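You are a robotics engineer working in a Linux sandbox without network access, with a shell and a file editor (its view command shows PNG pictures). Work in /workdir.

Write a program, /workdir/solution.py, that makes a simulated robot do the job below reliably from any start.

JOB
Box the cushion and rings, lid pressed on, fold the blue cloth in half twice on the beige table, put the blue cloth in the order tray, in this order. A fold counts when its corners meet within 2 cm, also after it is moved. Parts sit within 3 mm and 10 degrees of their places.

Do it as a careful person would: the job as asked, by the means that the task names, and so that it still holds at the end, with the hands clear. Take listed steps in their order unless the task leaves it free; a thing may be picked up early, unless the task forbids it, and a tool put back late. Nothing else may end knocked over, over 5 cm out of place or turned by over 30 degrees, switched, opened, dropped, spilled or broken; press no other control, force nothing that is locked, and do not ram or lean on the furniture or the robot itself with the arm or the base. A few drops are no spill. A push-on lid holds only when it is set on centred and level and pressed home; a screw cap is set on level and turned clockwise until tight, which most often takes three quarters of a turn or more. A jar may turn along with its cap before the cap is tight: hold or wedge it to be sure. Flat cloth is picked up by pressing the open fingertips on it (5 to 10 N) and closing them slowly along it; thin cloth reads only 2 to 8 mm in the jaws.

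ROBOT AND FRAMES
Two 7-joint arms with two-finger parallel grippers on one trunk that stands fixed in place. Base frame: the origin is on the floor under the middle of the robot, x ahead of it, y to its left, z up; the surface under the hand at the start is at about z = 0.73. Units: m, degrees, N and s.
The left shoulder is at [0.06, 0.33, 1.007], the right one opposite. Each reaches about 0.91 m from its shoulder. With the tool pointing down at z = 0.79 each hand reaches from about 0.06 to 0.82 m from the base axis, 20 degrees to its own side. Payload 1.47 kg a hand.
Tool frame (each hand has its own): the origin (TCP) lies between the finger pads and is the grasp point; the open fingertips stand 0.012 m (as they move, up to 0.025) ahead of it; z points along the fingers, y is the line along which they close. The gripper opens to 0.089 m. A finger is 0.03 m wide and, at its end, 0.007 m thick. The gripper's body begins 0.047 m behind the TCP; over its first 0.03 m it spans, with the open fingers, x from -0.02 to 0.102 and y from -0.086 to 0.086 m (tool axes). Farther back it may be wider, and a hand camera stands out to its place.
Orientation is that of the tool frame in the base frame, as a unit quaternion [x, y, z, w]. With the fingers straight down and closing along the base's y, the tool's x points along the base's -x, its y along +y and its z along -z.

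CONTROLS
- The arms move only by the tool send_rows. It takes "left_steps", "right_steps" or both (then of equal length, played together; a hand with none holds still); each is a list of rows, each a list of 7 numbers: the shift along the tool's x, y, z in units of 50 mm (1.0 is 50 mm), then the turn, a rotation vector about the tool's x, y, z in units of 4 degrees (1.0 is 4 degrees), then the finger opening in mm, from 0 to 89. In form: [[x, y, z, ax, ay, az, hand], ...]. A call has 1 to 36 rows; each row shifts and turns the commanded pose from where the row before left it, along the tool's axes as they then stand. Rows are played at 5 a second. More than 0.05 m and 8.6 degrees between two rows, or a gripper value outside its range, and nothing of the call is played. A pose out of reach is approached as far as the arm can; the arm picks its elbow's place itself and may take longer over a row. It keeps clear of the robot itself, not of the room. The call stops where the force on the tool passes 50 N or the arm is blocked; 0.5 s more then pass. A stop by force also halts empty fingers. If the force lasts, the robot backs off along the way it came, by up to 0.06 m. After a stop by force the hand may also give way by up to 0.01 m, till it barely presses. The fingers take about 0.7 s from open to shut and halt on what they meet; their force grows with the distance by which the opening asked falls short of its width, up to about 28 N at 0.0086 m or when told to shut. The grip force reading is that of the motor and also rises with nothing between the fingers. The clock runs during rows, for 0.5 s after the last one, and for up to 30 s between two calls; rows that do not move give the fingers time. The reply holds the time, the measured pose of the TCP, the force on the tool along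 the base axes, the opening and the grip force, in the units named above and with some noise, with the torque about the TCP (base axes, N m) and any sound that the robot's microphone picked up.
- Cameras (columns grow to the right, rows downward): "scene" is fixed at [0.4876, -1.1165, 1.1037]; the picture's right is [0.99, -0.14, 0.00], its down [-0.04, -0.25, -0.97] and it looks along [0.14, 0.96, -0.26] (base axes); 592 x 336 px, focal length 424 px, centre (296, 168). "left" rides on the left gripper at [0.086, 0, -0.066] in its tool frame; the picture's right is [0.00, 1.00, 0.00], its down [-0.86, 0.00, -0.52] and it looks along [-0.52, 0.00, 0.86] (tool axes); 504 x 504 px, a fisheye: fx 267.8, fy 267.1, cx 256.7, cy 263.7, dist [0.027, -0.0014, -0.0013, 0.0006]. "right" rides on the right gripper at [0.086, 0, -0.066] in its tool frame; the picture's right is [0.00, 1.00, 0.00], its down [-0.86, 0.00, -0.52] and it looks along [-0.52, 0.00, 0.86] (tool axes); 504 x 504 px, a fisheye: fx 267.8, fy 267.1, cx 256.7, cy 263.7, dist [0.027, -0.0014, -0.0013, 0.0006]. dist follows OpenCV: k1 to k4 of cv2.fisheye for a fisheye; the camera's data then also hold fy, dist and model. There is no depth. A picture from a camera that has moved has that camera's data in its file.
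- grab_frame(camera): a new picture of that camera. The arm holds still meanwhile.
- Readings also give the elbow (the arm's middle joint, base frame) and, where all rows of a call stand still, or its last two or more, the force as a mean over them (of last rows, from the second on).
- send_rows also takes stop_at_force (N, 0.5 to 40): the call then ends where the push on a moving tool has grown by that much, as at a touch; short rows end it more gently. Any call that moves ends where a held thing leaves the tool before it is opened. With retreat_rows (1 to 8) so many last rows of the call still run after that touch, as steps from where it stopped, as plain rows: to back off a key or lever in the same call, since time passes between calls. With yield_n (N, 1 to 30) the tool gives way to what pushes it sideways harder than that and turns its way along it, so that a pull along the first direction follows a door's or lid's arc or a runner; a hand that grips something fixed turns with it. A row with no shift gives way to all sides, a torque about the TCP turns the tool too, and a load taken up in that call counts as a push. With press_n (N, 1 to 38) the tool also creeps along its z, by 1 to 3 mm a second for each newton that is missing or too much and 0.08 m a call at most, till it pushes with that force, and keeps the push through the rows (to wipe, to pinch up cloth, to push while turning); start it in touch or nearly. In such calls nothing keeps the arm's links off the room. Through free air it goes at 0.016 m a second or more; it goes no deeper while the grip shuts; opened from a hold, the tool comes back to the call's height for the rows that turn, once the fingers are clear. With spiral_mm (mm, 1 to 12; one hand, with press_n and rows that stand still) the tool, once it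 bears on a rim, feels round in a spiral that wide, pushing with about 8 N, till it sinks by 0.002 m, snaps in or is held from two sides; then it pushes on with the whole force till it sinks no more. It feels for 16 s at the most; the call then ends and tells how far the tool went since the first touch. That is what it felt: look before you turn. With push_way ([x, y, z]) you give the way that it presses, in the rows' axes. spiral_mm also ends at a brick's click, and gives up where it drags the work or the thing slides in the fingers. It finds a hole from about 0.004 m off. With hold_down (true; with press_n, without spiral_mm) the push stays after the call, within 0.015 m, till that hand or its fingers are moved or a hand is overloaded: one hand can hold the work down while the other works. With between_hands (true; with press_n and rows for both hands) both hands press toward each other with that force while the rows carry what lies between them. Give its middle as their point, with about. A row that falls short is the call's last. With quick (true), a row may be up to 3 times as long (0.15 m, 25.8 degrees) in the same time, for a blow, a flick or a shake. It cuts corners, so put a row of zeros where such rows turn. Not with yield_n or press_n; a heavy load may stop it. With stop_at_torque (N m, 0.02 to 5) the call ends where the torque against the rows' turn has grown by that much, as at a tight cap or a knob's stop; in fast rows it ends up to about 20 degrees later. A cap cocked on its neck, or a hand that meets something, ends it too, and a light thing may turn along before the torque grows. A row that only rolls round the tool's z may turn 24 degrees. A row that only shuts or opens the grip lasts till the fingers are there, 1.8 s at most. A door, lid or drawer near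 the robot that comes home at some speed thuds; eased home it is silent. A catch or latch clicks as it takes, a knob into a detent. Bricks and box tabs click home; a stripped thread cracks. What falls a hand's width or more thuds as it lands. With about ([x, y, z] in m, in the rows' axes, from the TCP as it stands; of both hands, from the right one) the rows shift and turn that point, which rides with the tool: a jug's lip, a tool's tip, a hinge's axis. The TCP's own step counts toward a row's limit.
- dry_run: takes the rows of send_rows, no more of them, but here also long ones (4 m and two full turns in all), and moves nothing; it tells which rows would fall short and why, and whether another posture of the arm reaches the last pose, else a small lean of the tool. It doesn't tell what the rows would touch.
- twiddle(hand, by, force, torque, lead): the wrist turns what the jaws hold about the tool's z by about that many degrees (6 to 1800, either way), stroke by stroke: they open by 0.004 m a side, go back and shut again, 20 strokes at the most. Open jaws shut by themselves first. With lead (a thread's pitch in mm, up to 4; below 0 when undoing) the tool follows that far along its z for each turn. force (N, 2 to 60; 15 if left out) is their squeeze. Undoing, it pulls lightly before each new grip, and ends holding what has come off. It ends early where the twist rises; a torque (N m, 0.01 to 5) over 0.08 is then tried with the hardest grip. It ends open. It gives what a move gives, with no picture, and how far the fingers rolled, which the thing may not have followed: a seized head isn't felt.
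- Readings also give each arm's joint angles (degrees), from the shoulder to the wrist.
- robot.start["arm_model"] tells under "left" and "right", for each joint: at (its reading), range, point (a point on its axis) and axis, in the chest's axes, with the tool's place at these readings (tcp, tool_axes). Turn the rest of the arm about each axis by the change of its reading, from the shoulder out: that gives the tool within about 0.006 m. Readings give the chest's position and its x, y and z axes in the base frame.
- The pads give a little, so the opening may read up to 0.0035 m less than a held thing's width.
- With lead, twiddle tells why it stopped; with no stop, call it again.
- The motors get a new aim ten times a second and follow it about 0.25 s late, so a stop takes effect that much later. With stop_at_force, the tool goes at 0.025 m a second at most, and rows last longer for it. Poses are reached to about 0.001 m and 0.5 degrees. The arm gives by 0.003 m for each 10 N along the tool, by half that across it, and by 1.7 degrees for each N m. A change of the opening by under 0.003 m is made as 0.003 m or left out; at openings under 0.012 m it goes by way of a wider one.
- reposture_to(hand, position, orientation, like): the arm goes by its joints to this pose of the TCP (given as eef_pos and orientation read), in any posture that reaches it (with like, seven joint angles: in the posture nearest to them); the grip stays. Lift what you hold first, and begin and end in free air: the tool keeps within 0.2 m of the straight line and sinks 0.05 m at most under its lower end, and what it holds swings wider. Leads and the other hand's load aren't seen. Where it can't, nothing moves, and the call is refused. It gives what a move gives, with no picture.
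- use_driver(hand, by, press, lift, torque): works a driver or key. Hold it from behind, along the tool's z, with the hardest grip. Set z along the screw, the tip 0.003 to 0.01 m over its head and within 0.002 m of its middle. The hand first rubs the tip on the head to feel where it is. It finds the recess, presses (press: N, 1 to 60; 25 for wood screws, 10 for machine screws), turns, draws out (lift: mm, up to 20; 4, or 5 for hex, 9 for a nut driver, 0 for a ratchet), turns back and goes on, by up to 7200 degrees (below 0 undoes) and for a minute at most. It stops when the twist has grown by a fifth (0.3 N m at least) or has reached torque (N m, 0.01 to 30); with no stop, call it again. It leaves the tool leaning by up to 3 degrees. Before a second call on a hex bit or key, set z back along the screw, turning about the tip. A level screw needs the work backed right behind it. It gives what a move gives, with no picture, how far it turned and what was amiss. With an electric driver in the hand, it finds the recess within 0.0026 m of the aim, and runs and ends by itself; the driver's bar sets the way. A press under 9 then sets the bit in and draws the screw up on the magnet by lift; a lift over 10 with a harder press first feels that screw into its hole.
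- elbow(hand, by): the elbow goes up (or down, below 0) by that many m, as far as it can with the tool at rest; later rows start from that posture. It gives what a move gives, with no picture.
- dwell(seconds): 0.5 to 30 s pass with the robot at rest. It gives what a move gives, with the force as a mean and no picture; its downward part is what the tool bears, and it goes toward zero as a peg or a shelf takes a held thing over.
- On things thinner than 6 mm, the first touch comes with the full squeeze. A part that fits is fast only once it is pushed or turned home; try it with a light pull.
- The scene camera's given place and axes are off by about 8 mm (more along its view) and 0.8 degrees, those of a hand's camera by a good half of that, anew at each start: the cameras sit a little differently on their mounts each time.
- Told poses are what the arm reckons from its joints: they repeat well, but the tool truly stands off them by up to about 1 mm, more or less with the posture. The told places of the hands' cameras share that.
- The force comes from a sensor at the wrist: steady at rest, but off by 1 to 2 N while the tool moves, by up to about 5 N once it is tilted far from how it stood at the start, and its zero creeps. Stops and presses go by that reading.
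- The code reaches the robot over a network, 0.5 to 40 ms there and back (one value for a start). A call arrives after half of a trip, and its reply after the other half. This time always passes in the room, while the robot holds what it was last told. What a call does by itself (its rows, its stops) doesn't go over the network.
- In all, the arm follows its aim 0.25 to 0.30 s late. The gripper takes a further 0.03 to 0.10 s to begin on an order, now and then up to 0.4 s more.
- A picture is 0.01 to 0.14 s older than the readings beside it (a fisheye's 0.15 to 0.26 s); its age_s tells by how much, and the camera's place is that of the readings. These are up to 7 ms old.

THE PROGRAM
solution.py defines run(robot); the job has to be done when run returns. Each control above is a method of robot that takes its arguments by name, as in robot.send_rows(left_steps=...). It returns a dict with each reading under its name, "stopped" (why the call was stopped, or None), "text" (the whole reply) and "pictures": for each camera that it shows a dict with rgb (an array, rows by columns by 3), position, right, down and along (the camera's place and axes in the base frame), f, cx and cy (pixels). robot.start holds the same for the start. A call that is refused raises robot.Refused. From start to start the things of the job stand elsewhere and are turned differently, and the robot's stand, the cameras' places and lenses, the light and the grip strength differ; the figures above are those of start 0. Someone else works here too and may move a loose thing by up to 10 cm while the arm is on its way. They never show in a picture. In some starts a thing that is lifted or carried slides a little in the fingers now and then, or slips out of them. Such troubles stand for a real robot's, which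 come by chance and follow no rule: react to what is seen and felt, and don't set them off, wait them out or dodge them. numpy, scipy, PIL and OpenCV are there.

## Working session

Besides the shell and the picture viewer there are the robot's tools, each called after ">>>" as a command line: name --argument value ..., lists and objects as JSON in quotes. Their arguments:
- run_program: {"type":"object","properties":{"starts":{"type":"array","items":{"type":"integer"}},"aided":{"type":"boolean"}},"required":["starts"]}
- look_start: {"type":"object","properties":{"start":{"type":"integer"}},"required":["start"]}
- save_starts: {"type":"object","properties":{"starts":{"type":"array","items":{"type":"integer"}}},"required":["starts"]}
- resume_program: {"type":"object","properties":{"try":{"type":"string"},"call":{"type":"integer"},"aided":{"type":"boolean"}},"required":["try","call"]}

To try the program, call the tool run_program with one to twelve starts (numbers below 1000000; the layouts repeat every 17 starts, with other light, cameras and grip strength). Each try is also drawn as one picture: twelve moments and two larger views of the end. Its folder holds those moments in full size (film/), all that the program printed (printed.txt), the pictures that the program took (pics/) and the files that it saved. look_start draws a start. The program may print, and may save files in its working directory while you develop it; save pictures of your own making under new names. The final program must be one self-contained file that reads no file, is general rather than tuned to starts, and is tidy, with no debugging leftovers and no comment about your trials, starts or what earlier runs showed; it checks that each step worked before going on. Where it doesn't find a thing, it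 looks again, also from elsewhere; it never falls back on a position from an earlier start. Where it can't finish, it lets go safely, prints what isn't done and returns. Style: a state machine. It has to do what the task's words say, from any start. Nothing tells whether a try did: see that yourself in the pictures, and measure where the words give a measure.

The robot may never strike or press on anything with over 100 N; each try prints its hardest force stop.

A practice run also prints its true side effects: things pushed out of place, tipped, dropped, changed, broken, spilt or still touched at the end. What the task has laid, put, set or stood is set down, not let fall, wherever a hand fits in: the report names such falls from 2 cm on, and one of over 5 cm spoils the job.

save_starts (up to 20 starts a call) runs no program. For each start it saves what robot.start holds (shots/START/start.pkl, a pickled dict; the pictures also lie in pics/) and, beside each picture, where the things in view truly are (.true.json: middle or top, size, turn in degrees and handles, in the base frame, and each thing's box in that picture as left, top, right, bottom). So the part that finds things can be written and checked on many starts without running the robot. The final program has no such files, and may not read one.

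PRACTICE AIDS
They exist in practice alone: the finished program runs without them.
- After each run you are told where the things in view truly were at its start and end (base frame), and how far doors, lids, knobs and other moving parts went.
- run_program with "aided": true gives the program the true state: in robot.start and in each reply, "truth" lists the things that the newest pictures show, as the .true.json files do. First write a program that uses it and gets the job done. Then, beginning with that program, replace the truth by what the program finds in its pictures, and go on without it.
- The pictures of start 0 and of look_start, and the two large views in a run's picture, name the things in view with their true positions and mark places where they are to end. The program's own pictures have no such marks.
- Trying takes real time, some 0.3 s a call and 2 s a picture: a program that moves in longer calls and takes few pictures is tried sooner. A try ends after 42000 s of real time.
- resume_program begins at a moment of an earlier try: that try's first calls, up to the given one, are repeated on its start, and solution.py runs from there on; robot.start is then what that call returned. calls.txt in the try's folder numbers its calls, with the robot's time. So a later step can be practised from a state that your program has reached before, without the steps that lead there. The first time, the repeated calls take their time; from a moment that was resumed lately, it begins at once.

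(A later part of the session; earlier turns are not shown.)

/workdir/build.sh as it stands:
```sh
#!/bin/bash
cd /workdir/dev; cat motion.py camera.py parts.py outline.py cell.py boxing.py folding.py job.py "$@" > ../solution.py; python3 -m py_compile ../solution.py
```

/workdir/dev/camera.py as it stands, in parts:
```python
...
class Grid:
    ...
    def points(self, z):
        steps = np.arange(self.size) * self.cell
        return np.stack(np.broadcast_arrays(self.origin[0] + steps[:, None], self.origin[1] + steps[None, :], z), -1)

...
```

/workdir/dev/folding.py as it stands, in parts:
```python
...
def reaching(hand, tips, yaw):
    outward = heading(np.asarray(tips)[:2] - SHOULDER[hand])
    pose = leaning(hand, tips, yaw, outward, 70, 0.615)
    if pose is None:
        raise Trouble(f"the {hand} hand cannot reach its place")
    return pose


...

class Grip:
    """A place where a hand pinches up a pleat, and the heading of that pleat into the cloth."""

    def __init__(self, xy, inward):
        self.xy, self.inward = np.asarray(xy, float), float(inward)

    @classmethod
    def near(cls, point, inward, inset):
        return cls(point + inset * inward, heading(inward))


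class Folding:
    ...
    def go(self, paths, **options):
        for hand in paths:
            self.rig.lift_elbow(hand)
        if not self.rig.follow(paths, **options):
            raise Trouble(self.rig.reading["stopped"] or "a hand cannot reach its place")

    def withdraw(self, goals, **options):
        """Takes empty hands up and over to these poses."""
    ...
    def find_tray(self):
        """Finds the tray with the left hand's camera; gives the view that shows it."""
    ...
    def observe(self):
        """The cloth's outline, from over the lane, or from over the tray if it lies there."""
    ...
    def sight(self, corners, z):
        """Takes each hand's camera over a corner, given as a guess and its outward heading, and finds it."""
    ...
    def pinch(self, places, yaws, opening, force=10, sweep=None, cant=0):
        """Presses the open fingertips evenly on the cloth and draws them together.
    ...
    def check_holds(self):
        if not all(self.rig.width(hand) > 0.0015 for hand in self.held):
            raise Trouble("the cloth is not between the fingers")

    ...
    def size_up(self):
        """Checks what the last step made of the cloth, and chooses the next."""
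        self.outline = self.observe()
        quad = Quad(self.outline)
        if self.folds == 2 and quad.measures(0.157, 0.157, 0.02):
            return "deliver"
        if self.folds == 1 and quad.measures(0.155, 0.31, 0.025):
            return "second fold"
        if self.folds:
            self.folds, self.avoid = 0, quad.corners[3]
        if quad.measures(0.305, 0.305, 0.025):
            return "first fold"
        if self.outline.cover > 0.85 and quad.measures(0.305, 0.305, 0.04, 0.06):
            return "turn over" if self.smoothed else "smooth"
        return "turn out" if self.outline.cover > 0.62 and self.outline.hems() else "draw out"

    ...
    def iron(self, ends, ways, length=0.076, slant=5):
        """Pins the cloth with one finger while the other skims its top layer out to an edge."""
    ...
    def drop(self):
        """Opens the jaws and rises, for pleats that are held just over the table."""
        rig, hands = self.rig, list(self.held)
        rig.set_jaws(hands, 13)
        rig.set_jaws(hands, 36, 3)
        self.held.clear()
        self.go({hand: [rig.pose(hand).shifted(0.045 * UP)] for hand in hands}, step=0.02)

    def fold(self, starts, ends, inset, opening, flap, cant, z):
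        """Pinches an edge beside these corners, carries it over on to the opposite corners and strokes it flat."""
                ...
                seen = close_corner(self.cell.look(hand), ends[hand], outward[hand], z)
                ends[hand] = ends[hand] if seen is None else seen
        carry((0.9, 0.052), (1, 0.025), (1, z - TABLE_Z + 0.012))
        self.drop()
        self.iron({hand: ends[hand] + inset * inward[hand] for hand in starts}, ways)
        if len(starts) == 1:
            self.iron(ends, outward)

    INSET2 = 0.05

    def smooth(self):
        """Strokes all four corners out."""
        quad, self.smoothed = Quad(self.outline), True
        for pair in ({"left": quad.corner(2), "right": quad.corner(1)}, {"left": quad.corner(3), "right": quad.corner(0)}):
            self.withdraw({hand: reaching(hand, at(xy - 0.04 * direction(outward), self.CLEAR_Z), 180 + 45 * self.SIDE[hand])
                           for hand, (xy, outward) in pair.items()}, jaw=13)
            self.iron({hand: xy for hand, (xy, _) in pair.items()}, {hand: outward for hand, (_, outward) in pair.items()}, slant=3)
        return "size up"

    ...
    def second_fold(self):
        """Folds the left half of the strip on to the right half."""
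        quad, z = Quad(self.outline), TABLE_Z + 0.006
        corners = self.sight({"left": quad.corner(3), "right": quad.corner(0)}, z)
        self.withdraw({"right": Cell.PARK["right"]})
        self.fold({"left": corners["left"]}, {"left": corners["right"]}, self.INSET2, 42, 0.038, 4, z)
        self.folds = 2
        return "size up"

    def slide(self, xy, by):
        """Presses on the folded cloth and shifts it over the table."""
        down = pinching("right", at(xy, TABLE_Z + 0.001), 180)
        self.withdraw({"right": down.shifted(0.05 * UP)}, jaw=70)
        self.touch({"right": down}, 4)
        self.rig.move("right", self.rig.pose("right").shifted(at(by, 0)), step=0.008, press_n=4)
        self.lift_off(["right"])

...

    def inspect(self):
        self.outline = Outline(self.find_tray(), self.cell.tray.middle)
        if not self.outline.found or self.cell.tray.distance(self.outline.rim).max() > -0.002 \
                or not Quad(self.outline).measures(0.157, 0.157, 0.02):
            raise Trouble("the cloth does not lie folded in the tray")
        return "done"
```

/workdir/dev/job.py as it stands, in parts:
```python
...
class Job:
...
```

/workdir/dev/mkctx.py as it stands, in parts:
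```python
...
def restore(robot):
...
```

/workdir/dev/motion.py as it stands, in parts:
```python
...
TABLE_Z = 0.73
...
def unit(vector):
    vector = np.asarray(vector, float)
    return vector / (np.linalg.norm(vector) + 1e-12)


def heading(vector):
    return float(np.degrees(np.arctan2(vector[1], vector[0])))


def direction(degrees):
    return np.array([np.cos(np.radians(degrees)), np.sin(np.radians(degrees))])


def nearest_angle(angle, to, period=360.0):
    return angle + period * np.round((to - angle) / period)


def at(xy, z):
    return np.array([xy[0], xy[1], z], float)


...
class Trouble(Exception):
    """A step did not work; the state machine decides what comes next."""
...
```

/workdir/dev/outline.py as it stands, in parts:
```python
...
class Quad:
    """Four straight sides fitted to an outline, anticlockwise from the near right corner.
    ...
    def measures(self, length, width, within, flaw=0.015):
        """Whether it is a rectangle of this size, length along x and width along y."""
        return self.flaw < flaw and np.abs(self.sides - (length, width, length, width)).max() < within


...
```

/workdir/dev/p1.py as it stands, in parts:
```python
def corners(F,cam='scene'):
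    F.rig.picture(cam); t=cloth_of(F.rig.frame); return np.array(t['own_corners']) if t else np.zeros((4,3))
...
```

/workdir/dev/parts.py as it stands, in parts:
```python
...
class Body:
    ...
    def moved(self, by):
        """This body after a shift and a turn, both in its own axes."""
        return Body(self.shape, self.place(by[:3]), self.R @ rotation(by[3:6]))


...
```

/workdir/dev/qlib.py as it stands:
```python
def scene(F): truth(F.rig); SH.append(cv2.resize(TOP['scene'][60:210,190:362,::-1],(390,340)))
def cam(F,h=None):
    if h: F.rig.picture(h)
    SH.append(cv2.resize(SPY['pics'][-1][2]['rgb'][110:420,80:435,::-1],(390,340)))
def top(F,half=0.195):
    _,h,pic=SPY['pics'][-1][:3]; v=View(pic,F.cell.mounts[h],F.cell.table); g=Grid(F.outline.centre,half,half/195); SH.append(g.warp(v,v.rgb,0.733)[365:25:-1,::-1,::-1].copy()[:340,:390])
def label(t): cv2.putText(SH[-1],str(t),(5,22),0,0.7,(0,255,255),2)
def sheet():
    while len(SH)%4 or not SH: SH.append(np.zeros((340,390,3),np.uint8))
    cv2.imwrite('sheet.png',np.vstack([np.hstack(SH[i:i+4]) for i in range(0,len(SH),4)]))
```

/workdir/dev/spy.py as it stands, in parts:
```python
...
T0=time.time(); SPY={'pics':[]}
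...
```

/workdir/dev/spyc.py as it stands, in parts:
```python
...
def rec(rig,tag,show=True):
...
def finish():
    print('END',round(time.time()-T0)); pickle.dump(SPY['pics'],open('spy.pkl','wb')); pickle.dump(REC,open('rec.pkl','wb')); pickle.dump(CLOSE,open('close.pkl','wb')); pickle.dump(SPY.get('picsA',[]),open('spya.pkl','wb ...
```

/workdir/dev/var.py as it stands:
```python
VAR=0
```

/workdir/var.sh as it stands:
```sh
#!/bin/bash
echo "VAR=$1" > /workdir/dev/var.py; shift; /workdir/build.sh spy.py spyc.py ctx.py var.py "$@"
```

View /workdir/runs/067_start3/sheet.png

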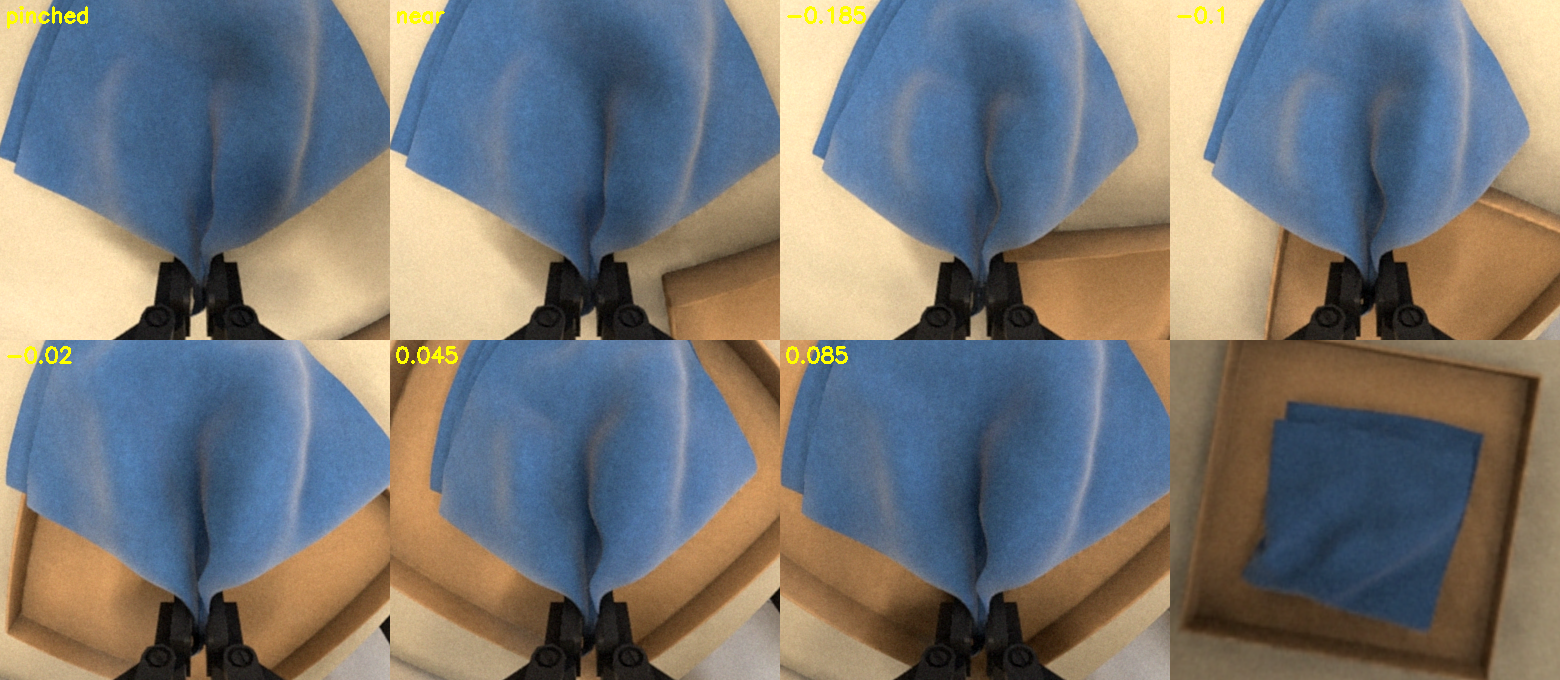

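```bash
cd /workdir && cp dev/folding.py dev/folding_067.py && python3 - <<'E'
s=open('dev/folding.py').read()
a=s.index('    def slide(self, xy, by):'); b=s.index('    def inspect(self):')
new='''    RIM = 0.04

    def deliver(self):
        """Pinches the corner where the creases meet, and draws the cloth low over a corner of the tray."""
        corner, outward = Quad(self.outline).corner(2)
        self.find_tray()
        tray = self.cell.tray
        ahead = direction(nearest_angle(tray.yaw + 45, 110, 90))
        place, gate = corner - 0.027 * direction(outward), tray.middle - 0.22 * ahead
        self.pinch({"left": place}, {"left": outward}, 89, 4)
        track = [at(xy, TABLE_Z + 0.015)
                 for xy in curve(place, place + 0.07 * direction(outward), gate - 0.07 * ahead, gate)]
        track += [at(tray.middle + along * ahead, TABLE_Z + self.RIM) for along in (-0.185, -0.1, -0.02, 0.045)]
        track += [at(tray.middle + 0.085 * ahead, TABLE_Z + 0.012)]
        path, tail = [], place - 0.1 * direction(outward)
        for tips in track:
            tail = tips[:2] + 0.1 * unit(tail - tips[:2])
            path.append(reaching("left", tips, heading(tips[:2] - tail)))
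        self.go({"left": path}, step=0.018, rest=1)
        self.check_holds()
        self.drop()
        return "inspect"

'''
s=s[:a]+new+s[b:]
s=s.replace('''class Grip:''','''def curve(*points):
    """A dozen points along the Bezier curve with these four control points."""
    u = np.linspace(0, 1, 13)[1:, None]
    return np.hstack([(1 - u) ** 3, 3 * u * (1 - u) ** 2, 3 * u ** 2 * (1 - u), u ** 3]) @ np.array(points)


class Grip:''',1)
s=s.replace("measures(0.157, 0.157, 0.02):\n            raise","measures(0.153, 0.153, 0.025, 0.02):\n            raise")
open('dev/folding.py','w').write(s)
E
cat > dev/q17.py <<'E'
def run(robot):
    job=restore(robot); self=F=job.folding; rig=F.rig; H='left'
    def show(t):
        LAST['state']='deliver'; rec(rig,t); LAST['state']=''
    try:
        F.outline=F.observe(); F.RIM=[0.06,0.032,0.04][VAR]
        F.deliver(); cam(F,'left')
        F.inspect(); top(F,0.15)
        Q=Quad(F.outline); way=nearest_angle(F.cell.tray.yaw+45,110,90)
        k=np.argmin(Q.corners@direction(way)); c,out=Q.corner(k)
        F.withdraw({H:reaching(H,at(c-0.05*direction(out),F.CLEAR_Z),nearest_angle(out+90,180,180))},jaw=13)
        TZ=TABLE_Z
        F.iron({H:c-0.07*direction(out)},{H:out}); show('iron1'); cam(F,'left')
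        F.iron({H:c},{H:out}); show('iron2'); cam(F,'left')
        F.inspect(); top(F,0.15)
    except Trouble as e: print('TROUBLE',e)
    finally: sheet(); finish()
E
./var.sh 0 qlib.py q17.py
```

```text
(no output)
```

>>> resume_program --try "054_start3" --call 311 --aided true

```text
start 3: the program ran to its end; ended at 575 s after 48 calls; force stops 0; side effects: none; picture: runs/068_start3/film.png
truly, at the start (base frame, m): ring box middle [0.292, -0.216, 0.747], turned 126.0 degrees; ring cushion middle [0.439, -0.122, 0.751], turned -162.0 degrees; copper ring middle [0.392, -0.191, 0.75], turned 118.0 degrees; copper ring middle [0.266, -0.353, 0.741], turned -18.0 degrees; copper ring middle [0.324, -0.357, 0.741], turned 132.0 degrees; ring box lid middle [0.292, -0.05, 0.754], turned -125.0 degrees; blue cloth middle [0.431, 0.129, 0.746], its own corners [[0.494, 0.043, 0.731], [0.43, 0.132, 0.731], [0.338, 0.237, 0.731], [0.498, 0.132, 0.731]], 28% lying open; beige table top [0.596, 0.152, 0.73], turned 90.0 degrees; order tray top [0.382, 0.446, 0.734], turned -100.0 degrees; grey work board middle [0.377, -0.156, 0.737], turned -75.0 degrees
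truly, at the end (base frame, m): ring box middle [0.619, -0.266, 0.738], turned 180.0 degrees; ring box lid middle [0.619, -0.266, 0.762], turned 180.0 degrees; blue cloth middle [0.368, 0.448, 0.739], its own corners [[0.426, 0.353, 0.744], [0.423, 0.362, 0.746], [0.414, 0.362, 0.745], [0.424, 0.352, 0.738]], 26% lying open; beige table top [0.596, 0.152, 0.73], turned 90.0 degrees; order tray top [0.382, 0.446, 0.734], turned -100.0 degrees; order tray middle [0.382, 0.446, 0.744], turned -100.0 degrees; grey work board middle [0.377, -0.156, 0.737], turned -75.0 degrees
```

```bash
cd /workdir && tail -n +3 runs/068_start3/log.txt
```

```text
 508.9 observe top1 cover 0.29 true [8, 7, 7, 13] quad [161, 160, 164, 157] flaw 5
 511.9   delive before   -6,0,5 -1,2,10 -3,9,9 XY 9 3D 13
 533.8   delive pinched  -6,-1,3 -2,1,6 -5,9,6 XY 10 3D 12
 533.8 pinch l 7.6mm 12N
 541.4   delive landed   3,0,4 -1,9,8 -10,8,7 XY 15 3D 16
 544.9   delive dropped  3,0,5 -1,9,9 -10,9,8 XY 16 3D 16
 544.9   delive final    3,0,5 -1,9,9 -10,9,8 XY 16 3D 16
 548.4 inspect top2 cover 0.25 true [6, 11, 9, 16] quad [162, 160, 141, 139] flaw 10 in tray -0.015
 561.6   delive iron1    3,0,6 -1,9,9 -11,10,8 XY 17 3D 17
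 572.5   delive iron2    2,1,6 -1,10,8 -10,10,7 XY 15 3D 16
 572.5   delive final    2,1,6 -1,10,8 -10,10,7 XY 15 3D 16
 575.5 inspect top3 cover 0.27 true [6, 10, 9, 16] quad [161, 160, 151, 145] flaw 9 in tray -0.016
END 210
```

View /workdir/runs/068_start3/sheet.png

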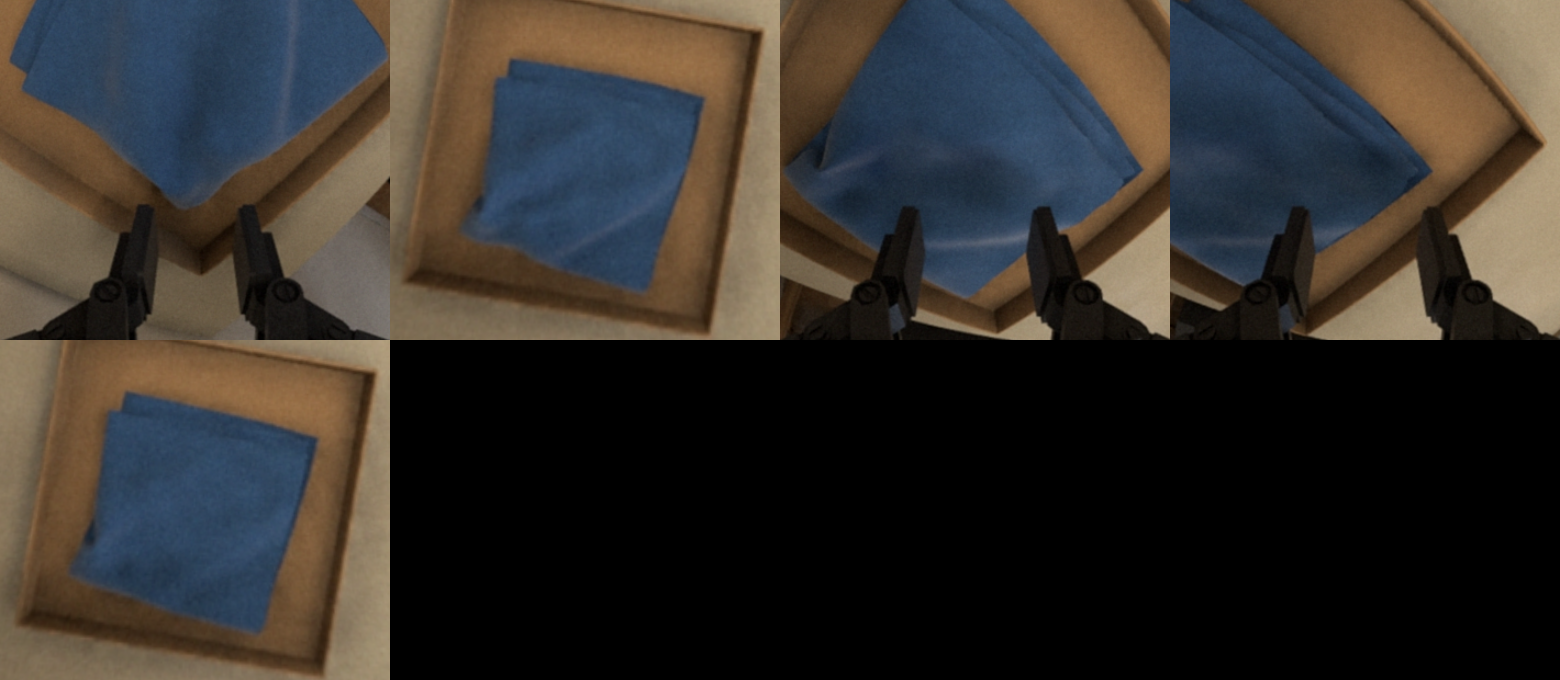

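```bash
cd /workdir && python3 - <<'E'
s=open('dev/folding.py').read()
s=s.replace("    RIM = 0.04\n\n","").replace("TABLE_Z + self.RIM","TABLE_Z + 0.055")
s=s.replace("    INSET2 = 0.05\n\n","")
s=s.replace('''        self.fold({"left": corners["left"]}, {"left": corners["right"]}, self.INSET2, 42, 0.038, 4, z)
''','''        beyond = corners["right"] + 0.005 * direction(quad.corner(0)[1])
        self.fold({"left": corners["left"]}, {"left": beyond}, 0.05, 42, 0.038, 4, z)
''')
s=s.replace('''"""Folds the left half of the strip on to the right half."""''','''"""Folds the left half of the strip a little beyond the right half: it creeps back when it is moved."""''')
open('dev/folding.py','w').write(s)
E
cat > dev/full.py <<'E'
def capped(job,minutes):
    def wrap(st):
        f=st.step
        def g():
            if time.time()-T0>60*minutes:
                for s in job.states.values(): s.tries=0
                raise Trouble('time cap')
            print(f"{job.cell.rig.reading['time']:6.1f} begin"); return f()
        st.step=g
    for st in job.states.values(): wrap(st)
def extras(job):
    F=job.folding; su=job.states['size up'].step; ins=job.states['inspect'].step
    def size_up():
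        n=su()
        if n=='deliver':
            LAST['state']='square'
            try: F.sight({'right':Quad(F.outline).corner(0)},TABLE_Z+0.008)
            except Trouble: pass
            LAST['state']=''
        return n
    def inspect():
        try: return ins()
        finally:
            if F.outline.found:
                Q=Quad(F.outline); way=nearest_angle(F.cell.tray.yaw+45,110,90); LAST['state']='tray'
                try: F.sight({'left':Q.corner(np.argmin(Q.corners@direction(way)))},TABLE_Z+0.012)
                except Trouble: pass
                LAST['state']=''
    job.states['size up'].step=size_up; job.states['inspect'].step=inspect
def run(robot):
    sys.stdout=open('log.txt','w',1)
    job=Job(robot); extras(job); capped(job,75)
    try: job.run()
    finally: finish()
E
./build.sh spy.py spyc.py full.py; cat sumlog.sh tops.py cl.py
```

```text
#!/bin/bash
# usage: sumlog.sh NNN
for d in /workdir/runs/$1_start*; do echo "== $(basename $d) $(grep END $d/log.txt | cut -c1-14)"; grep -E "TROUBLE|send|Error" $d/log.txt | grep -v "snap'" | cut -c1-${2:-140} | uniq -c | head -${3:-6}; done
import sys,glob,cv2,numpy as np
from mont import mont
runs=sorted(glob.glob(f'runs/{sys.argv[1]}*')); sc=float(sys.argv[2]) if len(sys.argv)>2 else 0.65
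L=[sorted(glob.glob(r+'/top*.png')) for r in runs]; n=max(map(len,L)); F=[]
for r,l in zip(runs,L):
    l=[cv2.imread(f) for f in l]
    if l: cv2.putText(l[0],r.split('_')[-1],(5,45),0,0.8,(0,255,0),2)
    F+=l+[np.zeros((10,10,3),np.uint8)]*(n-len(l))
mont(F,'v/a.png',n,sc)
# usage: cl.py out.png state run... : top-down warps of close-up sightings, contrast stretched
import sys,pickle,glob,numpy as np,cv2
exec(open('dev/motion.py').read()); exec(open('dev/camera.py').read())
from mont import mont
F=[]
for r in sys.argv[3:]:
  for d in sorted(glob.glob(f'runs/{r}*')):
    try: L=pickle.load(open(d+'/close.pkl','rb'))
    except Exception: continue
    for c in L:
        if c['state'] not in sys.argv[2].split(','): continue
        v=View(c['pic'],np.zeros(6),Table()); v.p,v.R=c['p'],c['R']
        g=Grid(c['guess']-0.015*direction(c['outward']),0.048,0.00025); im=g.warp(v,v.rgb,c['z']).astype(np.float32)
        b=g.warp(v,v.blue,c['z'])>0.25; m=np.median(im[b],0) if b.any() else 100
        im=np.clip((im/m.mean()-0.3)*170,0,255).astype(np.uint8)[...,::-1].copy()
        if c['C'] is not None:
            for k,q in enumerate(c['C'][np.argsort(c['C'][:,2])]):
                p=g.to_pixels(flatten(v.p,q,c['z'])).astype(int)
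                if (abs(p)<2000).all(): cv2.circle(im,tuple(map(int,p)),2,(0,0,255),-1)
        im=im[::-1,::-1].copy(); cv2.putText(im,f"{d[5:]} {c['hand'][0]} {c['t']:.0f}",(4,16),0,0.5,(0,0,255),1); F.append(im)
mont(F,sys.argv[1],min(len(F),4),1.0)
```

>>> run_program --starts '[34,35,36,37,38,39,40,41,42,43,44,45]' --aided true

```text
start 34: the program ran to its end; ended at 530 s after 333 calls; force stops 0; side effects: none; picture: runs/069_start34/film.png
truly, at the start (base frame, m): ring box middle [0.346, -0.172, 0.746], turned 132.0 degrees; ring cushion middle [0.556, -0.238, 0.742], turned -166.0 degrees; copper ring middle [0.394, -0.297, 0.75], turned -97.0 degrees; copper ring middle [0.593, -0.387, 0.741], turned 5.0 degrees; copper ring middle [0.251, -0.288, 0.741], turned -143.0 degrees; ring box lid middle [0.422, -0.386, 0.754], turned 14.0 degrees; blue cloth middle [0.414, 0.066, 0.751], its own corners [[0.482, 0.007, 0.731], [0.414, 0.086, 0.731], [0.319, 0.152, 0.731], [0.475, 0.034, 0.736]], 18% lying open; beige table top [0.596, 0.052, 0.73], turned 90.0 degrees; order tray top [0.431, 0.35, 0.734], turned -103.0 degrees; grey work board middle [0.366, -0.298, 0.737], turned -90.0 degrees; order tray middle [0.431, 0.35, 0.744], turned -103.0 degrees
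truly, at the end (base frame, m): ring box middle [0.637, -0.296, 0.738], turned -178.0 degrees; ring box lid middle [0.637, -0.296, 0.762], turned 2.0 degrees; blue cloth middle [0.423, 0.362, 0.743], its own corners [[0.47, 0.267, 0.735], [0.467, 0.266, 0.737], [0.482, 0.267, 0.749], [0.471, 0.286, 0.755]], 24% lying open; beige table top [0.596, 0.052, 0.73], turned 90.0 degrees; order tray top [0.431, 0.35, 0.734], turned -103.0 degrees; order tray middle [0.431, 0.35, 0.744], turned -103.0 degrees; grey work board middle [0.366, -0.298, 0.737], turned -90.0 degrees

start 35: the program ran to its end; ended at 1507 s after 810 calls; force stops 0; side effects: none; picture: runs/069_start35/film.png
truly, at the start (base frame, m): ring box middle [0.389, -0.129, 0.746], turned -106.0 degrees; ring cushion middle [0.358, -0.028, 0.742], turned -17.0 degrees; copper ring middle [0.392, -0.258, 0.75], turned -29.0 degrees; copper ring middle [0.292, -0.219, 0.75], turned -93.0 degrees; copper ring middle [0.496, -0.242, 0.741], turned 1.0 degrees; ring box lid middle [0.288, -0.15, 0.754], turned -17.0 degrees; blue cloth middle [0.454, 0.051, 0.746], its own corners [[0.51, -0.028, 0.731], [0.457, 0.06, 0.731], [0.365, 0.16, 0.731], [0.518, 0.037, 0.731]], 28% lying open; beige table top [0.596, 0.102, 0.73], turned 90.0 degrees; order tray top [0.419, 0.434, 0.734], turned -73.0 degrees; grey work board middle [0.361, -0.256, 0.737], turned -87.0 degrees; order tray middle [0.419, 0.434, 0.744], turned -73.0 degrees
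truly, at the end (base frame, m): ring box middle [0.573, -0.321, 0.738], turned 179.0 degrees; ring box lid middle [0.573, -0.321, 0.762], turned -1.0 degrees; blue cloth middle [0.375, 0.062, 0.739], its own corners [[0.402, 0.164, 0.76], [0.41, 0.191, 0.731], [0.479, -0.074, 0.739], [0.351, -0.097, 0.733]], 42% lying open; beige table top [0.596, 0.102, 0.73], turned 90.0 degrees; order tray top [0.419, 0.434, 0.734], turned -73.0 degrees; grey work board middle [0.358, -0.272, 0.737], turned -86.0 degrees; order tray middle [0.419, 0.434, 0.744], turned -73.0 degrees

start 36: the program ran to its end; ended at 1880 s after 1027 calls; force stops 0; side effects: none; picture: runs/069_start36/film.png
truly, at the start (base frame, m): ring box middle [0.422, -0.08, 0.747], turned 107.0 degrees; ring cushion middle [0.402, -0.2, 0.751], turned -42.0 degrees; copper ring middle [0.492, -0.164, 0.75], turned -36.0 degrees; copper ring middle [0.514, -0.086, 0.75], turned -63.0 degrees; copper ring middle [0.607, 0.03, 0.741], turned 71.0 degrees; ring box lid middle [0.624, -0.122, 0.751], turned 79.0 degrees; blue cloth middle [0.522, 0.2, 0.747], its own corners [[0.576, 0.117, 0.733], [0.513, 0.198, 0.731], [0.444, 0.309, 0.731], [0.566, 0.224, 0.731]], 24% lying open; beige table top [0.696, 0.202, 0.73], turned 90.0 degrees; order tray top [0.48, 0.528, 0.734], turned -116.0 degrees; grey work board middle [0.498, -0.155, 0.737], turned -86.0 degrees; order tray middle [0.48, 0.528, 0.744], turned -116.0 degrees
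truly, at the end (base frame, m): ring box middle [0.708, -0.21, 0.738], turned 1.0 degrees; ring box lid middle [0.708, -0.21, 0.762], turned 1.0 degrees; blue cloth middle [0.451, 0.172, 0.74], its own corners [[0.477, 0.025, 0.731], [0.48, 0.129, 0.731], [0.4, 0.325, 0.731], [0.416, 0.296, 0.753]], 35% lying open; beige table top [0.696, 0.202, 0.73], turned 90.0 degrees; order tray top [0.48, 0.528, 0.734], turned -116.0 degrees; grey work board middle [0.492, -0.151, 0.737], turned -84.0 degrees; order tray middle [0.48, 0.528, 0.744], turned -116.0 degrees

start 37: the program ran to its end; ended at 576 s after 352 calls; force stops 0; side effects: none; picture: runs/069_start37/film.png
truly, at the start (base frame, m): ring box middle [0.292, -0.216, 0.747], turned 126.0 degrees; ring cushion middle [0.439, -0.122, 0.751], turned -162.0 degrees; copper ring middle [0.392, -0.191, 0.75], turned 118.0 degrees; copper ring middle [0.266, -0.353, 0.741], turned -18.0 degrees; copper ring middle [0.324, -0.357, 0.741], turned 132.0 degrees; ring box lid middle [0.292, -0.05, 0.754], turned -125.0 degrees; blue cloth middle [0.431, 0.129, 0.746], its own corners [[0.494, 0.043, 0.731], [0.43, 0.132, 0.731], [0.338, 0.237, 0.731], [0.498, 0.132, 0.731]], 28% lying open; beige table top [0.596, 0.152, 0.73], turned 90.0 degrees; order tray top [0.382, 0.446, 0.734], turned -100.0 degrees; grey work board middle [0.377, -0.156, 0.737], turned -75.0 degrees; order tray middle [0.382, 0.446, 0.744], turned -100.0 degrees
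truly, at the end (base frame, m): ring box middle [0.609, -0.26, 0.738], turned -177.0 degrees; ring box lid middle [0.609, -0.26, 0.762], turned -177.0 degrees; blue cloth middle [0.37, 0.453, 0.744], its own corners [[0.433, 0.373, 0.742], [0.431, 0.362, 0.736], [0.423, 0.369, 0.748], [0.445, 0.382, 0.743]], 22% lying open; beige table top [0.596, 0.152, 0.73], turned 90.0 degrees; order tray top [0.382, 0.446, 0.734], turned -100.0 degrees; order tray middle [0.382, 0.446, 0.744], turned -100.0 degrees; grey work board middle [0.377, -0.157, 0.737], turned -75.0 degrees

start 38: the program ran to its end; ended at 1646 s after 875 calls; force stops 0; side effects: none; picture: runs/069_start38/film.png
truly, at the start (base frame, m): ring box middle [0.303, -0.178, 0.744], turned -107.0 degrees; ring cushion middle [0.372, -0.375, 0.742], turned -14.0 degrees; copper ring middle [0.448, -0.226, 0.75], turned 115.0 degrees; copper ring middle [0.416, -0.264, 0.75], turned -111.0 degrees; copper ring middle [0.483, -0.142, 0.75], turned 137.0 degrees; ring box lid middle [0.623, -0.088, 0.745], turned -115.0 degrees; blue cloth middle [0.454, 0.107, 0.745], its own corners [[0.505, 0.022, 0.731], [0.441, 0.1, 0.731], [0.36, 0.228, 0.731], [0.521, 0.087, 0.731]], 26% lying open; beige table top [0.646, 0.152, 0.73], turned 90.0 degrees; order tray top [0.432, 0.491, 0.734], turned -107.0 degrees; grey work board middle [0.416, -0.198, 0.737], turned -90.0 degrees; order tray middle [0.432, 0.491, 0.744], turned -107.0 degrees
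truly, at the end (base frame, m): ring box middle [0.632, -0.251, 0.738], turned -178.0 degrees; ring box lid middle [0.632, -0.251, 0.762], turned -178.0 degrees; blue cloth middle [0.399, 0.107, 0.739], its own corners [[0.404, -0.077, 0.731], [0.492, 0.048, 0.731], [0.406, 0.205, 0.731], [0.463, 0.213, 0.741]], 41% lying open; beige table top [0.646, 0.152, 0.73], turned 90.0 degrees; order tray top [0.432, 0.491, 0.734], turned -107.0 degrees; grey work board middle [0.416, -0.198, 0.737], turned -90.0 degrees; order tray middle [0.432, 0.491, 0.744], turned -107.0 degrees

start 39: the program ran to its end; ended at 603 s after 361 calls; force stops 0; side effects: none; picture: runs/069_start39/film.png
truly, at the start (base frame, m): ring box middle [0.472, -0.085, 0.747], turned -116.0 degrees; ring cushion middle [0.619, -0.093, 0.749], turned -25.0 degrees; copper ring middle [0.498, -0.162, 0.75], turned 151.0 degrees; copper ring middle [0.407, -0.055, 0.75], turned 154.0 degrees; copper ring middle [0.343, -0.206, 0.741], turned -109.0 degrees; ring box lid middle [0.588, -0.327, 0.751], turned -54.0 degrees; blue cloth middle [0.486, 0.169, 0.746], its own corners [[0.537, 0.081, 0.731], [0.478, 0.174, 0.731], [0.423, 0.294, 0.731], [0.552, 0.193, 0.731]], 25% lying open; beige table top [0.696, 0.152, 0.73], turned 90.0 degrees; order tray top [0.535, 0.469, 0.734], turned -86.0 degrees; grey work board middle [0.492, -0.183, 0.737], turned -97.0 degrees; order tray middle [0.535, 0.469, 0.744], turned -86.0 degrees
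truly, at the end (base frame, m): ring box middle [0.696, -0.229, 0.738], turned -178.0 degrees; ring box lid middle [0.696, -0.229, 0.762], turned 2.0 degrees; blue cloth middle [0.526, 0.467, 0.744], its own corners [[0.593, 0.396, 0.735], [0.593, 0.385, 0.737], [0.607, 0.384, 0.748], [0.599, 0.398, 0.74]], 24% lying open; beige table top [0.696, 0.152, 0.73], turned 90.0 degrees; order tray top [0.535, 0.469, 0.734], turned -86.0 degrees; grey work board middle [0.492, -0.183, 0.737], turned -97.0 degrees; order tray middle [0.535, 0.469, 0.744], turned -86.0 degrees

start 40: the program ran to its end; ended at 1394 s after 1000 calls; force stops 0; side effects: care cloth on the floor; picture: runs/069_start40/film.png
truly, at the start (base frame, m): ring box middle [0.279, -0.35, 0.746], turned -136.0 degrees; ring cushion middle [0.51, -0.154, 0.747], turned 5.0 degrees; copper ring middle [0.422, -0.285, 0.75], turned 96.0 degrees; copper ring middle [0.625, -0.269, 0.741], turned 15.0 degrees; copper ring middle [0.642, -0.191, 0.741], turned 126.0 degrees; ring box lid middle [0.486, -0.357, 0.752], turned 169.0 degrees; blue cloth middle [0.421, 0.054, 0.745], its own corners [[0.494, -0.011, 0.731], [0.436, 0.084, 0.731], [0.286, 0.116, 0.739], [0.498, 0.039, 0.731]], 27% lying open; beige table top [0.646, 0.102, 0.73], turned 90.0 degrees; order tray top [0.442, 0.418, 0.734], turned -122.0 degrees; grey work board middle [0.379, -0.242, 0.737], turned -85.0 degrees; order tray middle [0.442, 0.418, 0.744], turned -122.0 degrees
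truly, at the end (base frame, m): ring box middle [0.654, -0.325, 0.738], turned -179.0 degrees; ring box lid middle [0.654, -0.325, 0.762], turned -179.0 degrees; beige table top [0.646, 0.102, 0.73], turned 90.0 degrees; order tray top [0.442, 0.418, 0.734], turned -122.0 degrees; order tray middle [0.442, 0.418, 0.744], turned -122.0 degrees; grey work board middle [0.379, -0.242, 0.737], turned -85.0 degrees

start 41: the program ran to its end; ended at 1030 s after 589 calls; force stops 0; side effects: none; picture: runs/069_start41/film.png
truly, at the start (base frame, m): ring box middle [0.479, -0.032, 0.738], turned 5.0 degrees; ring cushion middle [0.529, -0.285, 0.747], turned -161.0 degrees; copper ring middle [0.385, -0.2, 0.75], turned -110.0 degrees; copper ring middle [0.526, -0.119, 0.741], turned -130.0 degrees; copper ring middle [0.311, -0.215, 0.75], turned 80.0 degrees; ring box lid middle [0.51, -0.215, 0.751], turned 177.0 degrees; blue cloth middle [0.483, 0.214, 0.746], its own corners [[0.531, 0.117, 0.731], [0.491, 0.215, 0.731], [0.406, 0.354, 0.731], [0.553, 0.213, 0.731]], 26% lying open; beige table top [0.646, 0.152, 0.73], turned 90.0 degrees; order tray top [0.441, 0.492, 0.734], turned -105.0 degrees; order tray middle [0.441, 0.492, 0.744], turned -105.0 degrees; grey work board middle [0.38, -0.213, 0.737], turned -84.0 degrees
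truly, at the end (base frame, m): ring box middle [0.69, -0.265, 0.738], turned 1.0 degrees; ring box lid middle [0.69, -0.265, 0.762], turned -178.0 degrees; blue cloth middle [0.436, 0.493, 0.742], its own corners [[0.483, 0.407, 0.749], [0.49, 0.403, 0.737], [0.492, 0.406, 0.739], [0.508, 0.407, 0.75]], 23% lying open; beige table top [0.646, 0.152, 0.73], turned 90.0 degrees; order tray top [0.441, 0.492, 0.734], turned -105.0 degrees; grey work board middle [0.377, -0.211, 0.737], turned -83.0 degrees; order tray middle [0.441, 0.492, 0.744], turned -105.0 degrees

start 42: the program ran to its end; ended at 625 s after 387 calls; force stops 0; side effects: none; picture: runs/069_start42/film.png
truly, at the start (base frame, m): ring box middle [0.622, -0.084, 0.744], turned 16.0 degrees; ring cushion middle [0.443, -0.346, 0.742], turned 151.0 degrees; copper ring middle [0.515, -0.189, 0.75], turned 81.0 degrees; copper ring middle [0.401, -0.079, 0.75], turned -85.0 degrees; copper ring middle [0.511, -0.086, 0.75], turned 179.0 degrees; ring box lid middle [0.64, -0.166, 0.751], turned 18.0 degrees; blue cloth middle [0.474, 0.145, 0.747], its own corners [[0.54, 0.068, 0.732], [0.479, 0.16, 0.731], [0.395, 0.243, 0.731], [0.532, 0.136, 0.731]], 26% lying open; beige table top [0.696, 0.152, 0.73], turned 90.0 degrees; order tray top [0.529, 0.445, 0.734], turned -113.0 degrees; grey work board middle [0.503, -0.155, 0.737], turned -86.0 degrees; order tray middle [0.529, 0.445, 0.744], turned -113.0 degrees
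truly, at the end (base frame, m): ring box middle [0.714, -0.266, 0.738], turned 4.0 degrees; ring box lid middle [0.714, -0.266, 0.762], turned 4.0 degrees; blue cloth middle [0.515, 0.446, 0.743], its own corners [[0.554, 0.347, 0.743], [0.554, 0.347, 0.735], [0.56, 0.349, 0.745], [0.568, 0.357, 0.739]], 23% lying open; beige table top [0.696, 0.152, 0.73], turned 90.0 degrees; order tray top [0.529, 0.445, 0.734], turned -113.0 degrees; order tray middle [0.529, 0.445, 0.744], turned -113.0 degrees; grey work board middle [0.501, -0.161, 0.737], turned -84.0 degrees

start 43: the program ran to its end; ended at 547 s after 387 calls; force stops 0; side effects: none; picture: runs/069_start43/film.png
truly, at the start (base frame, m): ring box middle [0.37, -0.125, 0.743], turned -34.0 degrees; ring cushion middle [0.507, -0.208, 0.749], turned 31.0 degrees; copper ring middle [0.39, -0.277, 0.75], turned -79.0 degrees; copper ring middle [0.272, -0.443, 0.741], turned 156.0 degrees; copper ring middle [0.25, -0.158, 0.741], turned 149.0 degrees; ring box lid middle [0.414, -0.421, 0.752], turned 138.0 degrees; blue cloth middle [0.407, 0.118, 0.747], its own corners [[0.449, 0.022, 0.731], [0.418, 0.127, 0.731], [0.361, 0.23, 0.731], [0.488, 0.106, 0.731]], 26% lying open; beige table top [0.596, 0.052, 0.73], turned 90.0 degrees; order tray top [0.37, 0.396, 0.734], turned -93.0 degrees; grey work board middle [0.383, -0.283, 0.737], turned -96.0 degrees; order tray middle [0.37, 0.396, 0.744], turned -93.0 degrees
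truly, at the end (base frame, m): ring box middle [0.412, -0.415, 0.746], turned -39.0 degrees; ring cushion middle [0.412, -0.417, 0.753], turned -39.0 degrees; copper ring middle [0.391, -0.403, 0.768], turned -35.0 degrees; copper ring middle [0.433, -0.436, 0.762], turned 151.0 degrees; copper ring middle [0.411, -0.419, 0.765], turned 141.0 degrees; ring box lid middle [0.412, -0.419, 0.769], turned 141.0 degrees; blue cloth middle [0.407, 0.118, 0.747], its own corners [[0.449, 0.022, 0.731], [0.418, 0.127, 0.731], [0.361, 0.23, 0.731], [0.488, 0.106, 0.731]], 26% lying open; beige table top [0.596, 0.052, 0.73], turned 90.0 degrees; order tray top [0.37, 0.396, 0.734], turned -93.0 degrees; order tray middle [0.37, 0.396, 0.744], turned -93.0 degrees; grey work board middle [0.383, -0.283, 0.737], turned -96.0 degrees

start 44: the program ran to its end; ended at 1607 s after 863 calls; force stops 0; side effects: none; picture: runs/069_start44/film.png
truly, at the start (base frame, m): ring box middle [0.318, -0.051, 0.744], turned 85.0 degrees; ring cushion middle [0.414, -0.12, 0.751], turned 57.0 degrees; copper ring middle [0.338, -0.243, 0.75], turned -15.0 degrees; copper ring middle [0.256, -0.358, 0.741], turned 74.0 degrees; copper ring middle [0.516, -0.137, 0.741], turned 127.0 degrees; ring box lid middle [0.455, -0.276, 0.754], turned 4.0 degrees; blue cloth middle [0.398, 0.106, 0.747], its own corners [[0.469, 0.035, 0.731], [0.389, 0.109, 0.731], [0.284, 0.16, 0.731], [0.457, 0.086, 0.732]], 24% lying open; beige table top [0.596, 0.152, 0.73], turned 90.0 degrees; order tray top [0.383, 0.49, 0.734], turned -94.0 degrees; grey work board middle [0.361, -0.2, 0.737], turned -93.0 degrees; order tray middle [0.383, 0.49, 0.744], turned -94.0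 degrees
truly, at the end (base frame, m): ring box middle [0.611, -0.266, 0.738], turned 0.0 degrees; ring box lid middle [0.611, -0.266, 0.762], turned -1.0 degrees; blue cloth middle [0.409, 0.211, 0.74], its own corners [[0.325, 0.292, 0.759], [0.312, 0.285, 0.732], [0.32, 0.306, 0.738], [0.566, 0.163, 0.75]], 28% lying open; beige table top [0.596, 0.152, 0.73], turned 90.0 degrees; order tray top [0.383, 0.49, 0.734], turned -94.0 degrees; grey work board middle [0.363, -0.203, 0.737], turned -94.0 degrees; order tray middle [0.383, 0.49, 0.744], turned -94.0 degrees

start 45: the program ran to its end; ended at 104 s after 67 calls; force stops 0; side effects: none; picture: runs/069_start45/film.png
truly, at the start (base frame, m): ring box middle [0.493, 0.011, 0.738], turned 90.0 degrees; ring cushion middle [0.314, -0.353, 0.748], turned -90.0 degrees; copper ring middle [0.429, -0.248, 0.75], turned -112.0 degrees; copper ring middle [0.591, -0.12, 0.741], turned 145.0 degrees; copper ring middle [0.471, -0.173, 0.75], turned 156.0 degrees; ring box lid middle [0.306, -0.172, 0.752], turned 80.0 degrees; blue cloth middle [0.404, 0.126, 0.746], its own corners [[0.448, 0.034, 0.731], [0.415, 0.13, 0.731], [0.313, 0.252, 0.731], [0.457, 0.09, 0.731]], 27% lying open; beige table top [0.646, 0.102, 0.73], turned 90.0 degrees; order tray top [0.433, 0.381, 0.734], turned -98.0 degrees; order tray middle [0.433, 0.381, 0.744], turned -98.0 degrees; grey work board middle [0.419, -0.211, 0.737], turned -87.0 degrees
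truly, at the end (base frame, m): ring box middle [0.62, -0.29, 0.738], turned 0.0 degrees; ring cushion middle [0.314, -0.353, 0.748], turned -90.0 degrees; copper ring middle [0.429, -0.248, 0.75], turned -112.0 degrees; copper ring middle [0.591, -0.12, 0.741], turned 145.0 degrees; copper ring middle [0.471, -0.173, 0.75], turned 156.0 degrees; ring box lid middle [0.306, -0.172, 0.752], turned 80.0 degrees; blue cloth middle [0.404, 0.126, 0.746], its own corners [[0.448, 0.034, 0.731], [0.415, 0.13, 0.731], [0.313, 0.252, 0.731], [0.457, 0.09, 0.731]], 27% lying open; beige table top [0.646, 0.102, 0.73], turned 90.0 degrees; order tray top [0.433, 0.381, 0.734], turned -98.0 degrees; order tray middle [0.433, 0.381, 0.744], turned -98.0 degrees; grey work board middle [0.419, -0.211, 0.737], turned -87.0 degrees
```

```bash
cd /workdir; for s in 34 35 36 37 38 39 40 41 42 43 44 45; do echo "== $s $(grep END runs/069_start$s/log.txt)"; grep -vE "^ *[0-9]+\.[0-9] |^CTX|^left mount|^END" runs/069_start$s/log.txt | sed -e 's/^size up$//' -e 's/  trouble: the /!/' | grep . | cut -c1-42 | tr '\n' ',' | sed 's/survey,set box,calibrate,cushion,ring,ring,ring,ring,lid,press,lane,/BOX,/' | cut -c1-900; echo; done
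```

```text
== 34 END 1082
BOX,draw out,open,open,smooth,first fold,   elbow y up to 0.475,second fold,deliver,inspect,done,

== 35 END 4530
BOX,draw out,open,open,first fold,second fold,draw out,open,draw out,open,open,open,draw out,open,open,open,turn out,first fold,second fold,draw out,open,open,draw out,open,open,open,draw out,open,open,open,draw out,open,open,open,  trouble: time cap,not done: the step 'size up' and all that ,

== 36 END 4668
BOX,draw out,open,open,!cloth is not between the fingers,open,smooth,turn over,first fold,second fold,draw out,open,  trouble: a hand cannot reach its place,open,draw out,open,!cloth is not between the fingers,open,draw out,open,draw out,open,open,draw out,open,open,open,draw out,!cloth is not between the fingers,draw out,open,open,!cloth is not between the fingers,open,draw out,open,open,smooth,first fold,!cloth is not between the fingers,turn over,smooth,turn over,smooth,first fold,second fold,  trouble: a corner of the cloth does not ,second fold,  trouble: a corner of the cloth does not ,second fold,  trouble: a corner of the cloth does not ,second fold,  trouble: a corner of the cloth does not ,second fold,  trouble: a corner of the cloth does not ,second fold,deliver,inspect,!cloth does not lie folded in the tray,draw out,open,open,  trouble: time cap,not done: the step 'size up' a

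== 37 END 1144
BOX,draw out,open,open,smooth,turn over,first fold,second fold,deliver,inspect,done,

== 38 END 4718
BOX,draw out,open,open,turn out,first fold,second fold,deliver,inspect,!cloth does not lie folded in the tray,draw out,open,!cloth is not between the fingers,open,draw out,open,draw out,open,open,smooth,turn over,first fold,second fold,draw out,open,!cloth is not between the fingers,open,draw out,open,  trouble: a hand cannot reach its place,open,draw out,open,open,open,draw out,open,open,draw out,open,draw out,open,draw out,open,open,  trouble: time cap,not done: the step 'open' and all that fol,

== 39 END 1371
survey,set box,calibrate,cushion,!cushion is no longer in its place,cushion,ring,ring,ring,ring,lid,press,lane,draw out,open,open,open,turn out,first fold,second fold,deliver,inspect,done,

== 40 END 3077
BOX,draw out,open,open,!cloth is not between the fingers,open,!cloth is not between the fingers,open,!cloth was not found,!cloth was not found,!cloth was not found,!cloth was not found,!cloth was not found,!cloth was not found,!cloth was not found,!cloth was not found,!cloth was not found,!cloth was not found,!cloth was not found,!cloth was not found,!cloth was not found,!cloth was not found,!cloth was not found,!cloth was not found,!cloth was not found,!cloth was not found,!cloth was not found,!cloth was not found,!cloth was not found,!cloth was not found,!cloth was not found,!cloth was not found,!cloth was not found,!cloth was not found,!cloth was not found,!cloth was not found,!cloth was not found,!cloth was not found,!cloth was not found,!cloth was not found,!cloth was not found,!cloth was not found,!cloth was not found,!cloth was not found,!cloth was not found,!cloth was not found,!

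== 41 END 2534
BOX,draw out,open,open,turn out,first fold,second fold,deliver,inspect,!cloth does not lie folded in the tray,draw out,open,open,draw out,open,open,open,first fold,!cloth is not between the fingers,first fold,second fold,deliver,inspect,done,

== 42 END 1365
survey,set box,!box is no longer in its place,set box,calibrate,cushion,ring,ring,ring,ring,lid,press,lane,draw out,open,open,open,smooth,turn over,first fold,second fold,deliver,inspect,done,

== 43 END 864
survey,set box,calibrate,cushion,ring,ring,ring,ring,lid,!cushion was not found,lid,!cushion was not found,lid,!cushion was not found,lid,!cushion was not found,lid,!cushion was not found,lid,!cushion was not found,lid,!cushion was not found,lid,!cushion was not found,not done: the step 'lid' and all that foll,

== 44 END 4574
BOX,draw out,open,open,open,draw out,open,first fold,draw out,open,open,draw out,open,open,smooth,first fold,second fold,draw out,open,draw out,open,draw out,open,open,draw out,open,open,open,draw out,open,open,turn out,first fold,second fold,deliver,inspect,!cloth does not lie folded in the tray,draw out,open,  trouble: time cap,not done: the step 'open' and all that fol,

== 45 END 98
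survey,set box,calibrate,!views of the box disagree,calibrate,!views of the box disagree,calibrate,!views of the box disagree,calibrate,!views of the box disagree,not done: the step 'calibrate' and all tha,
```

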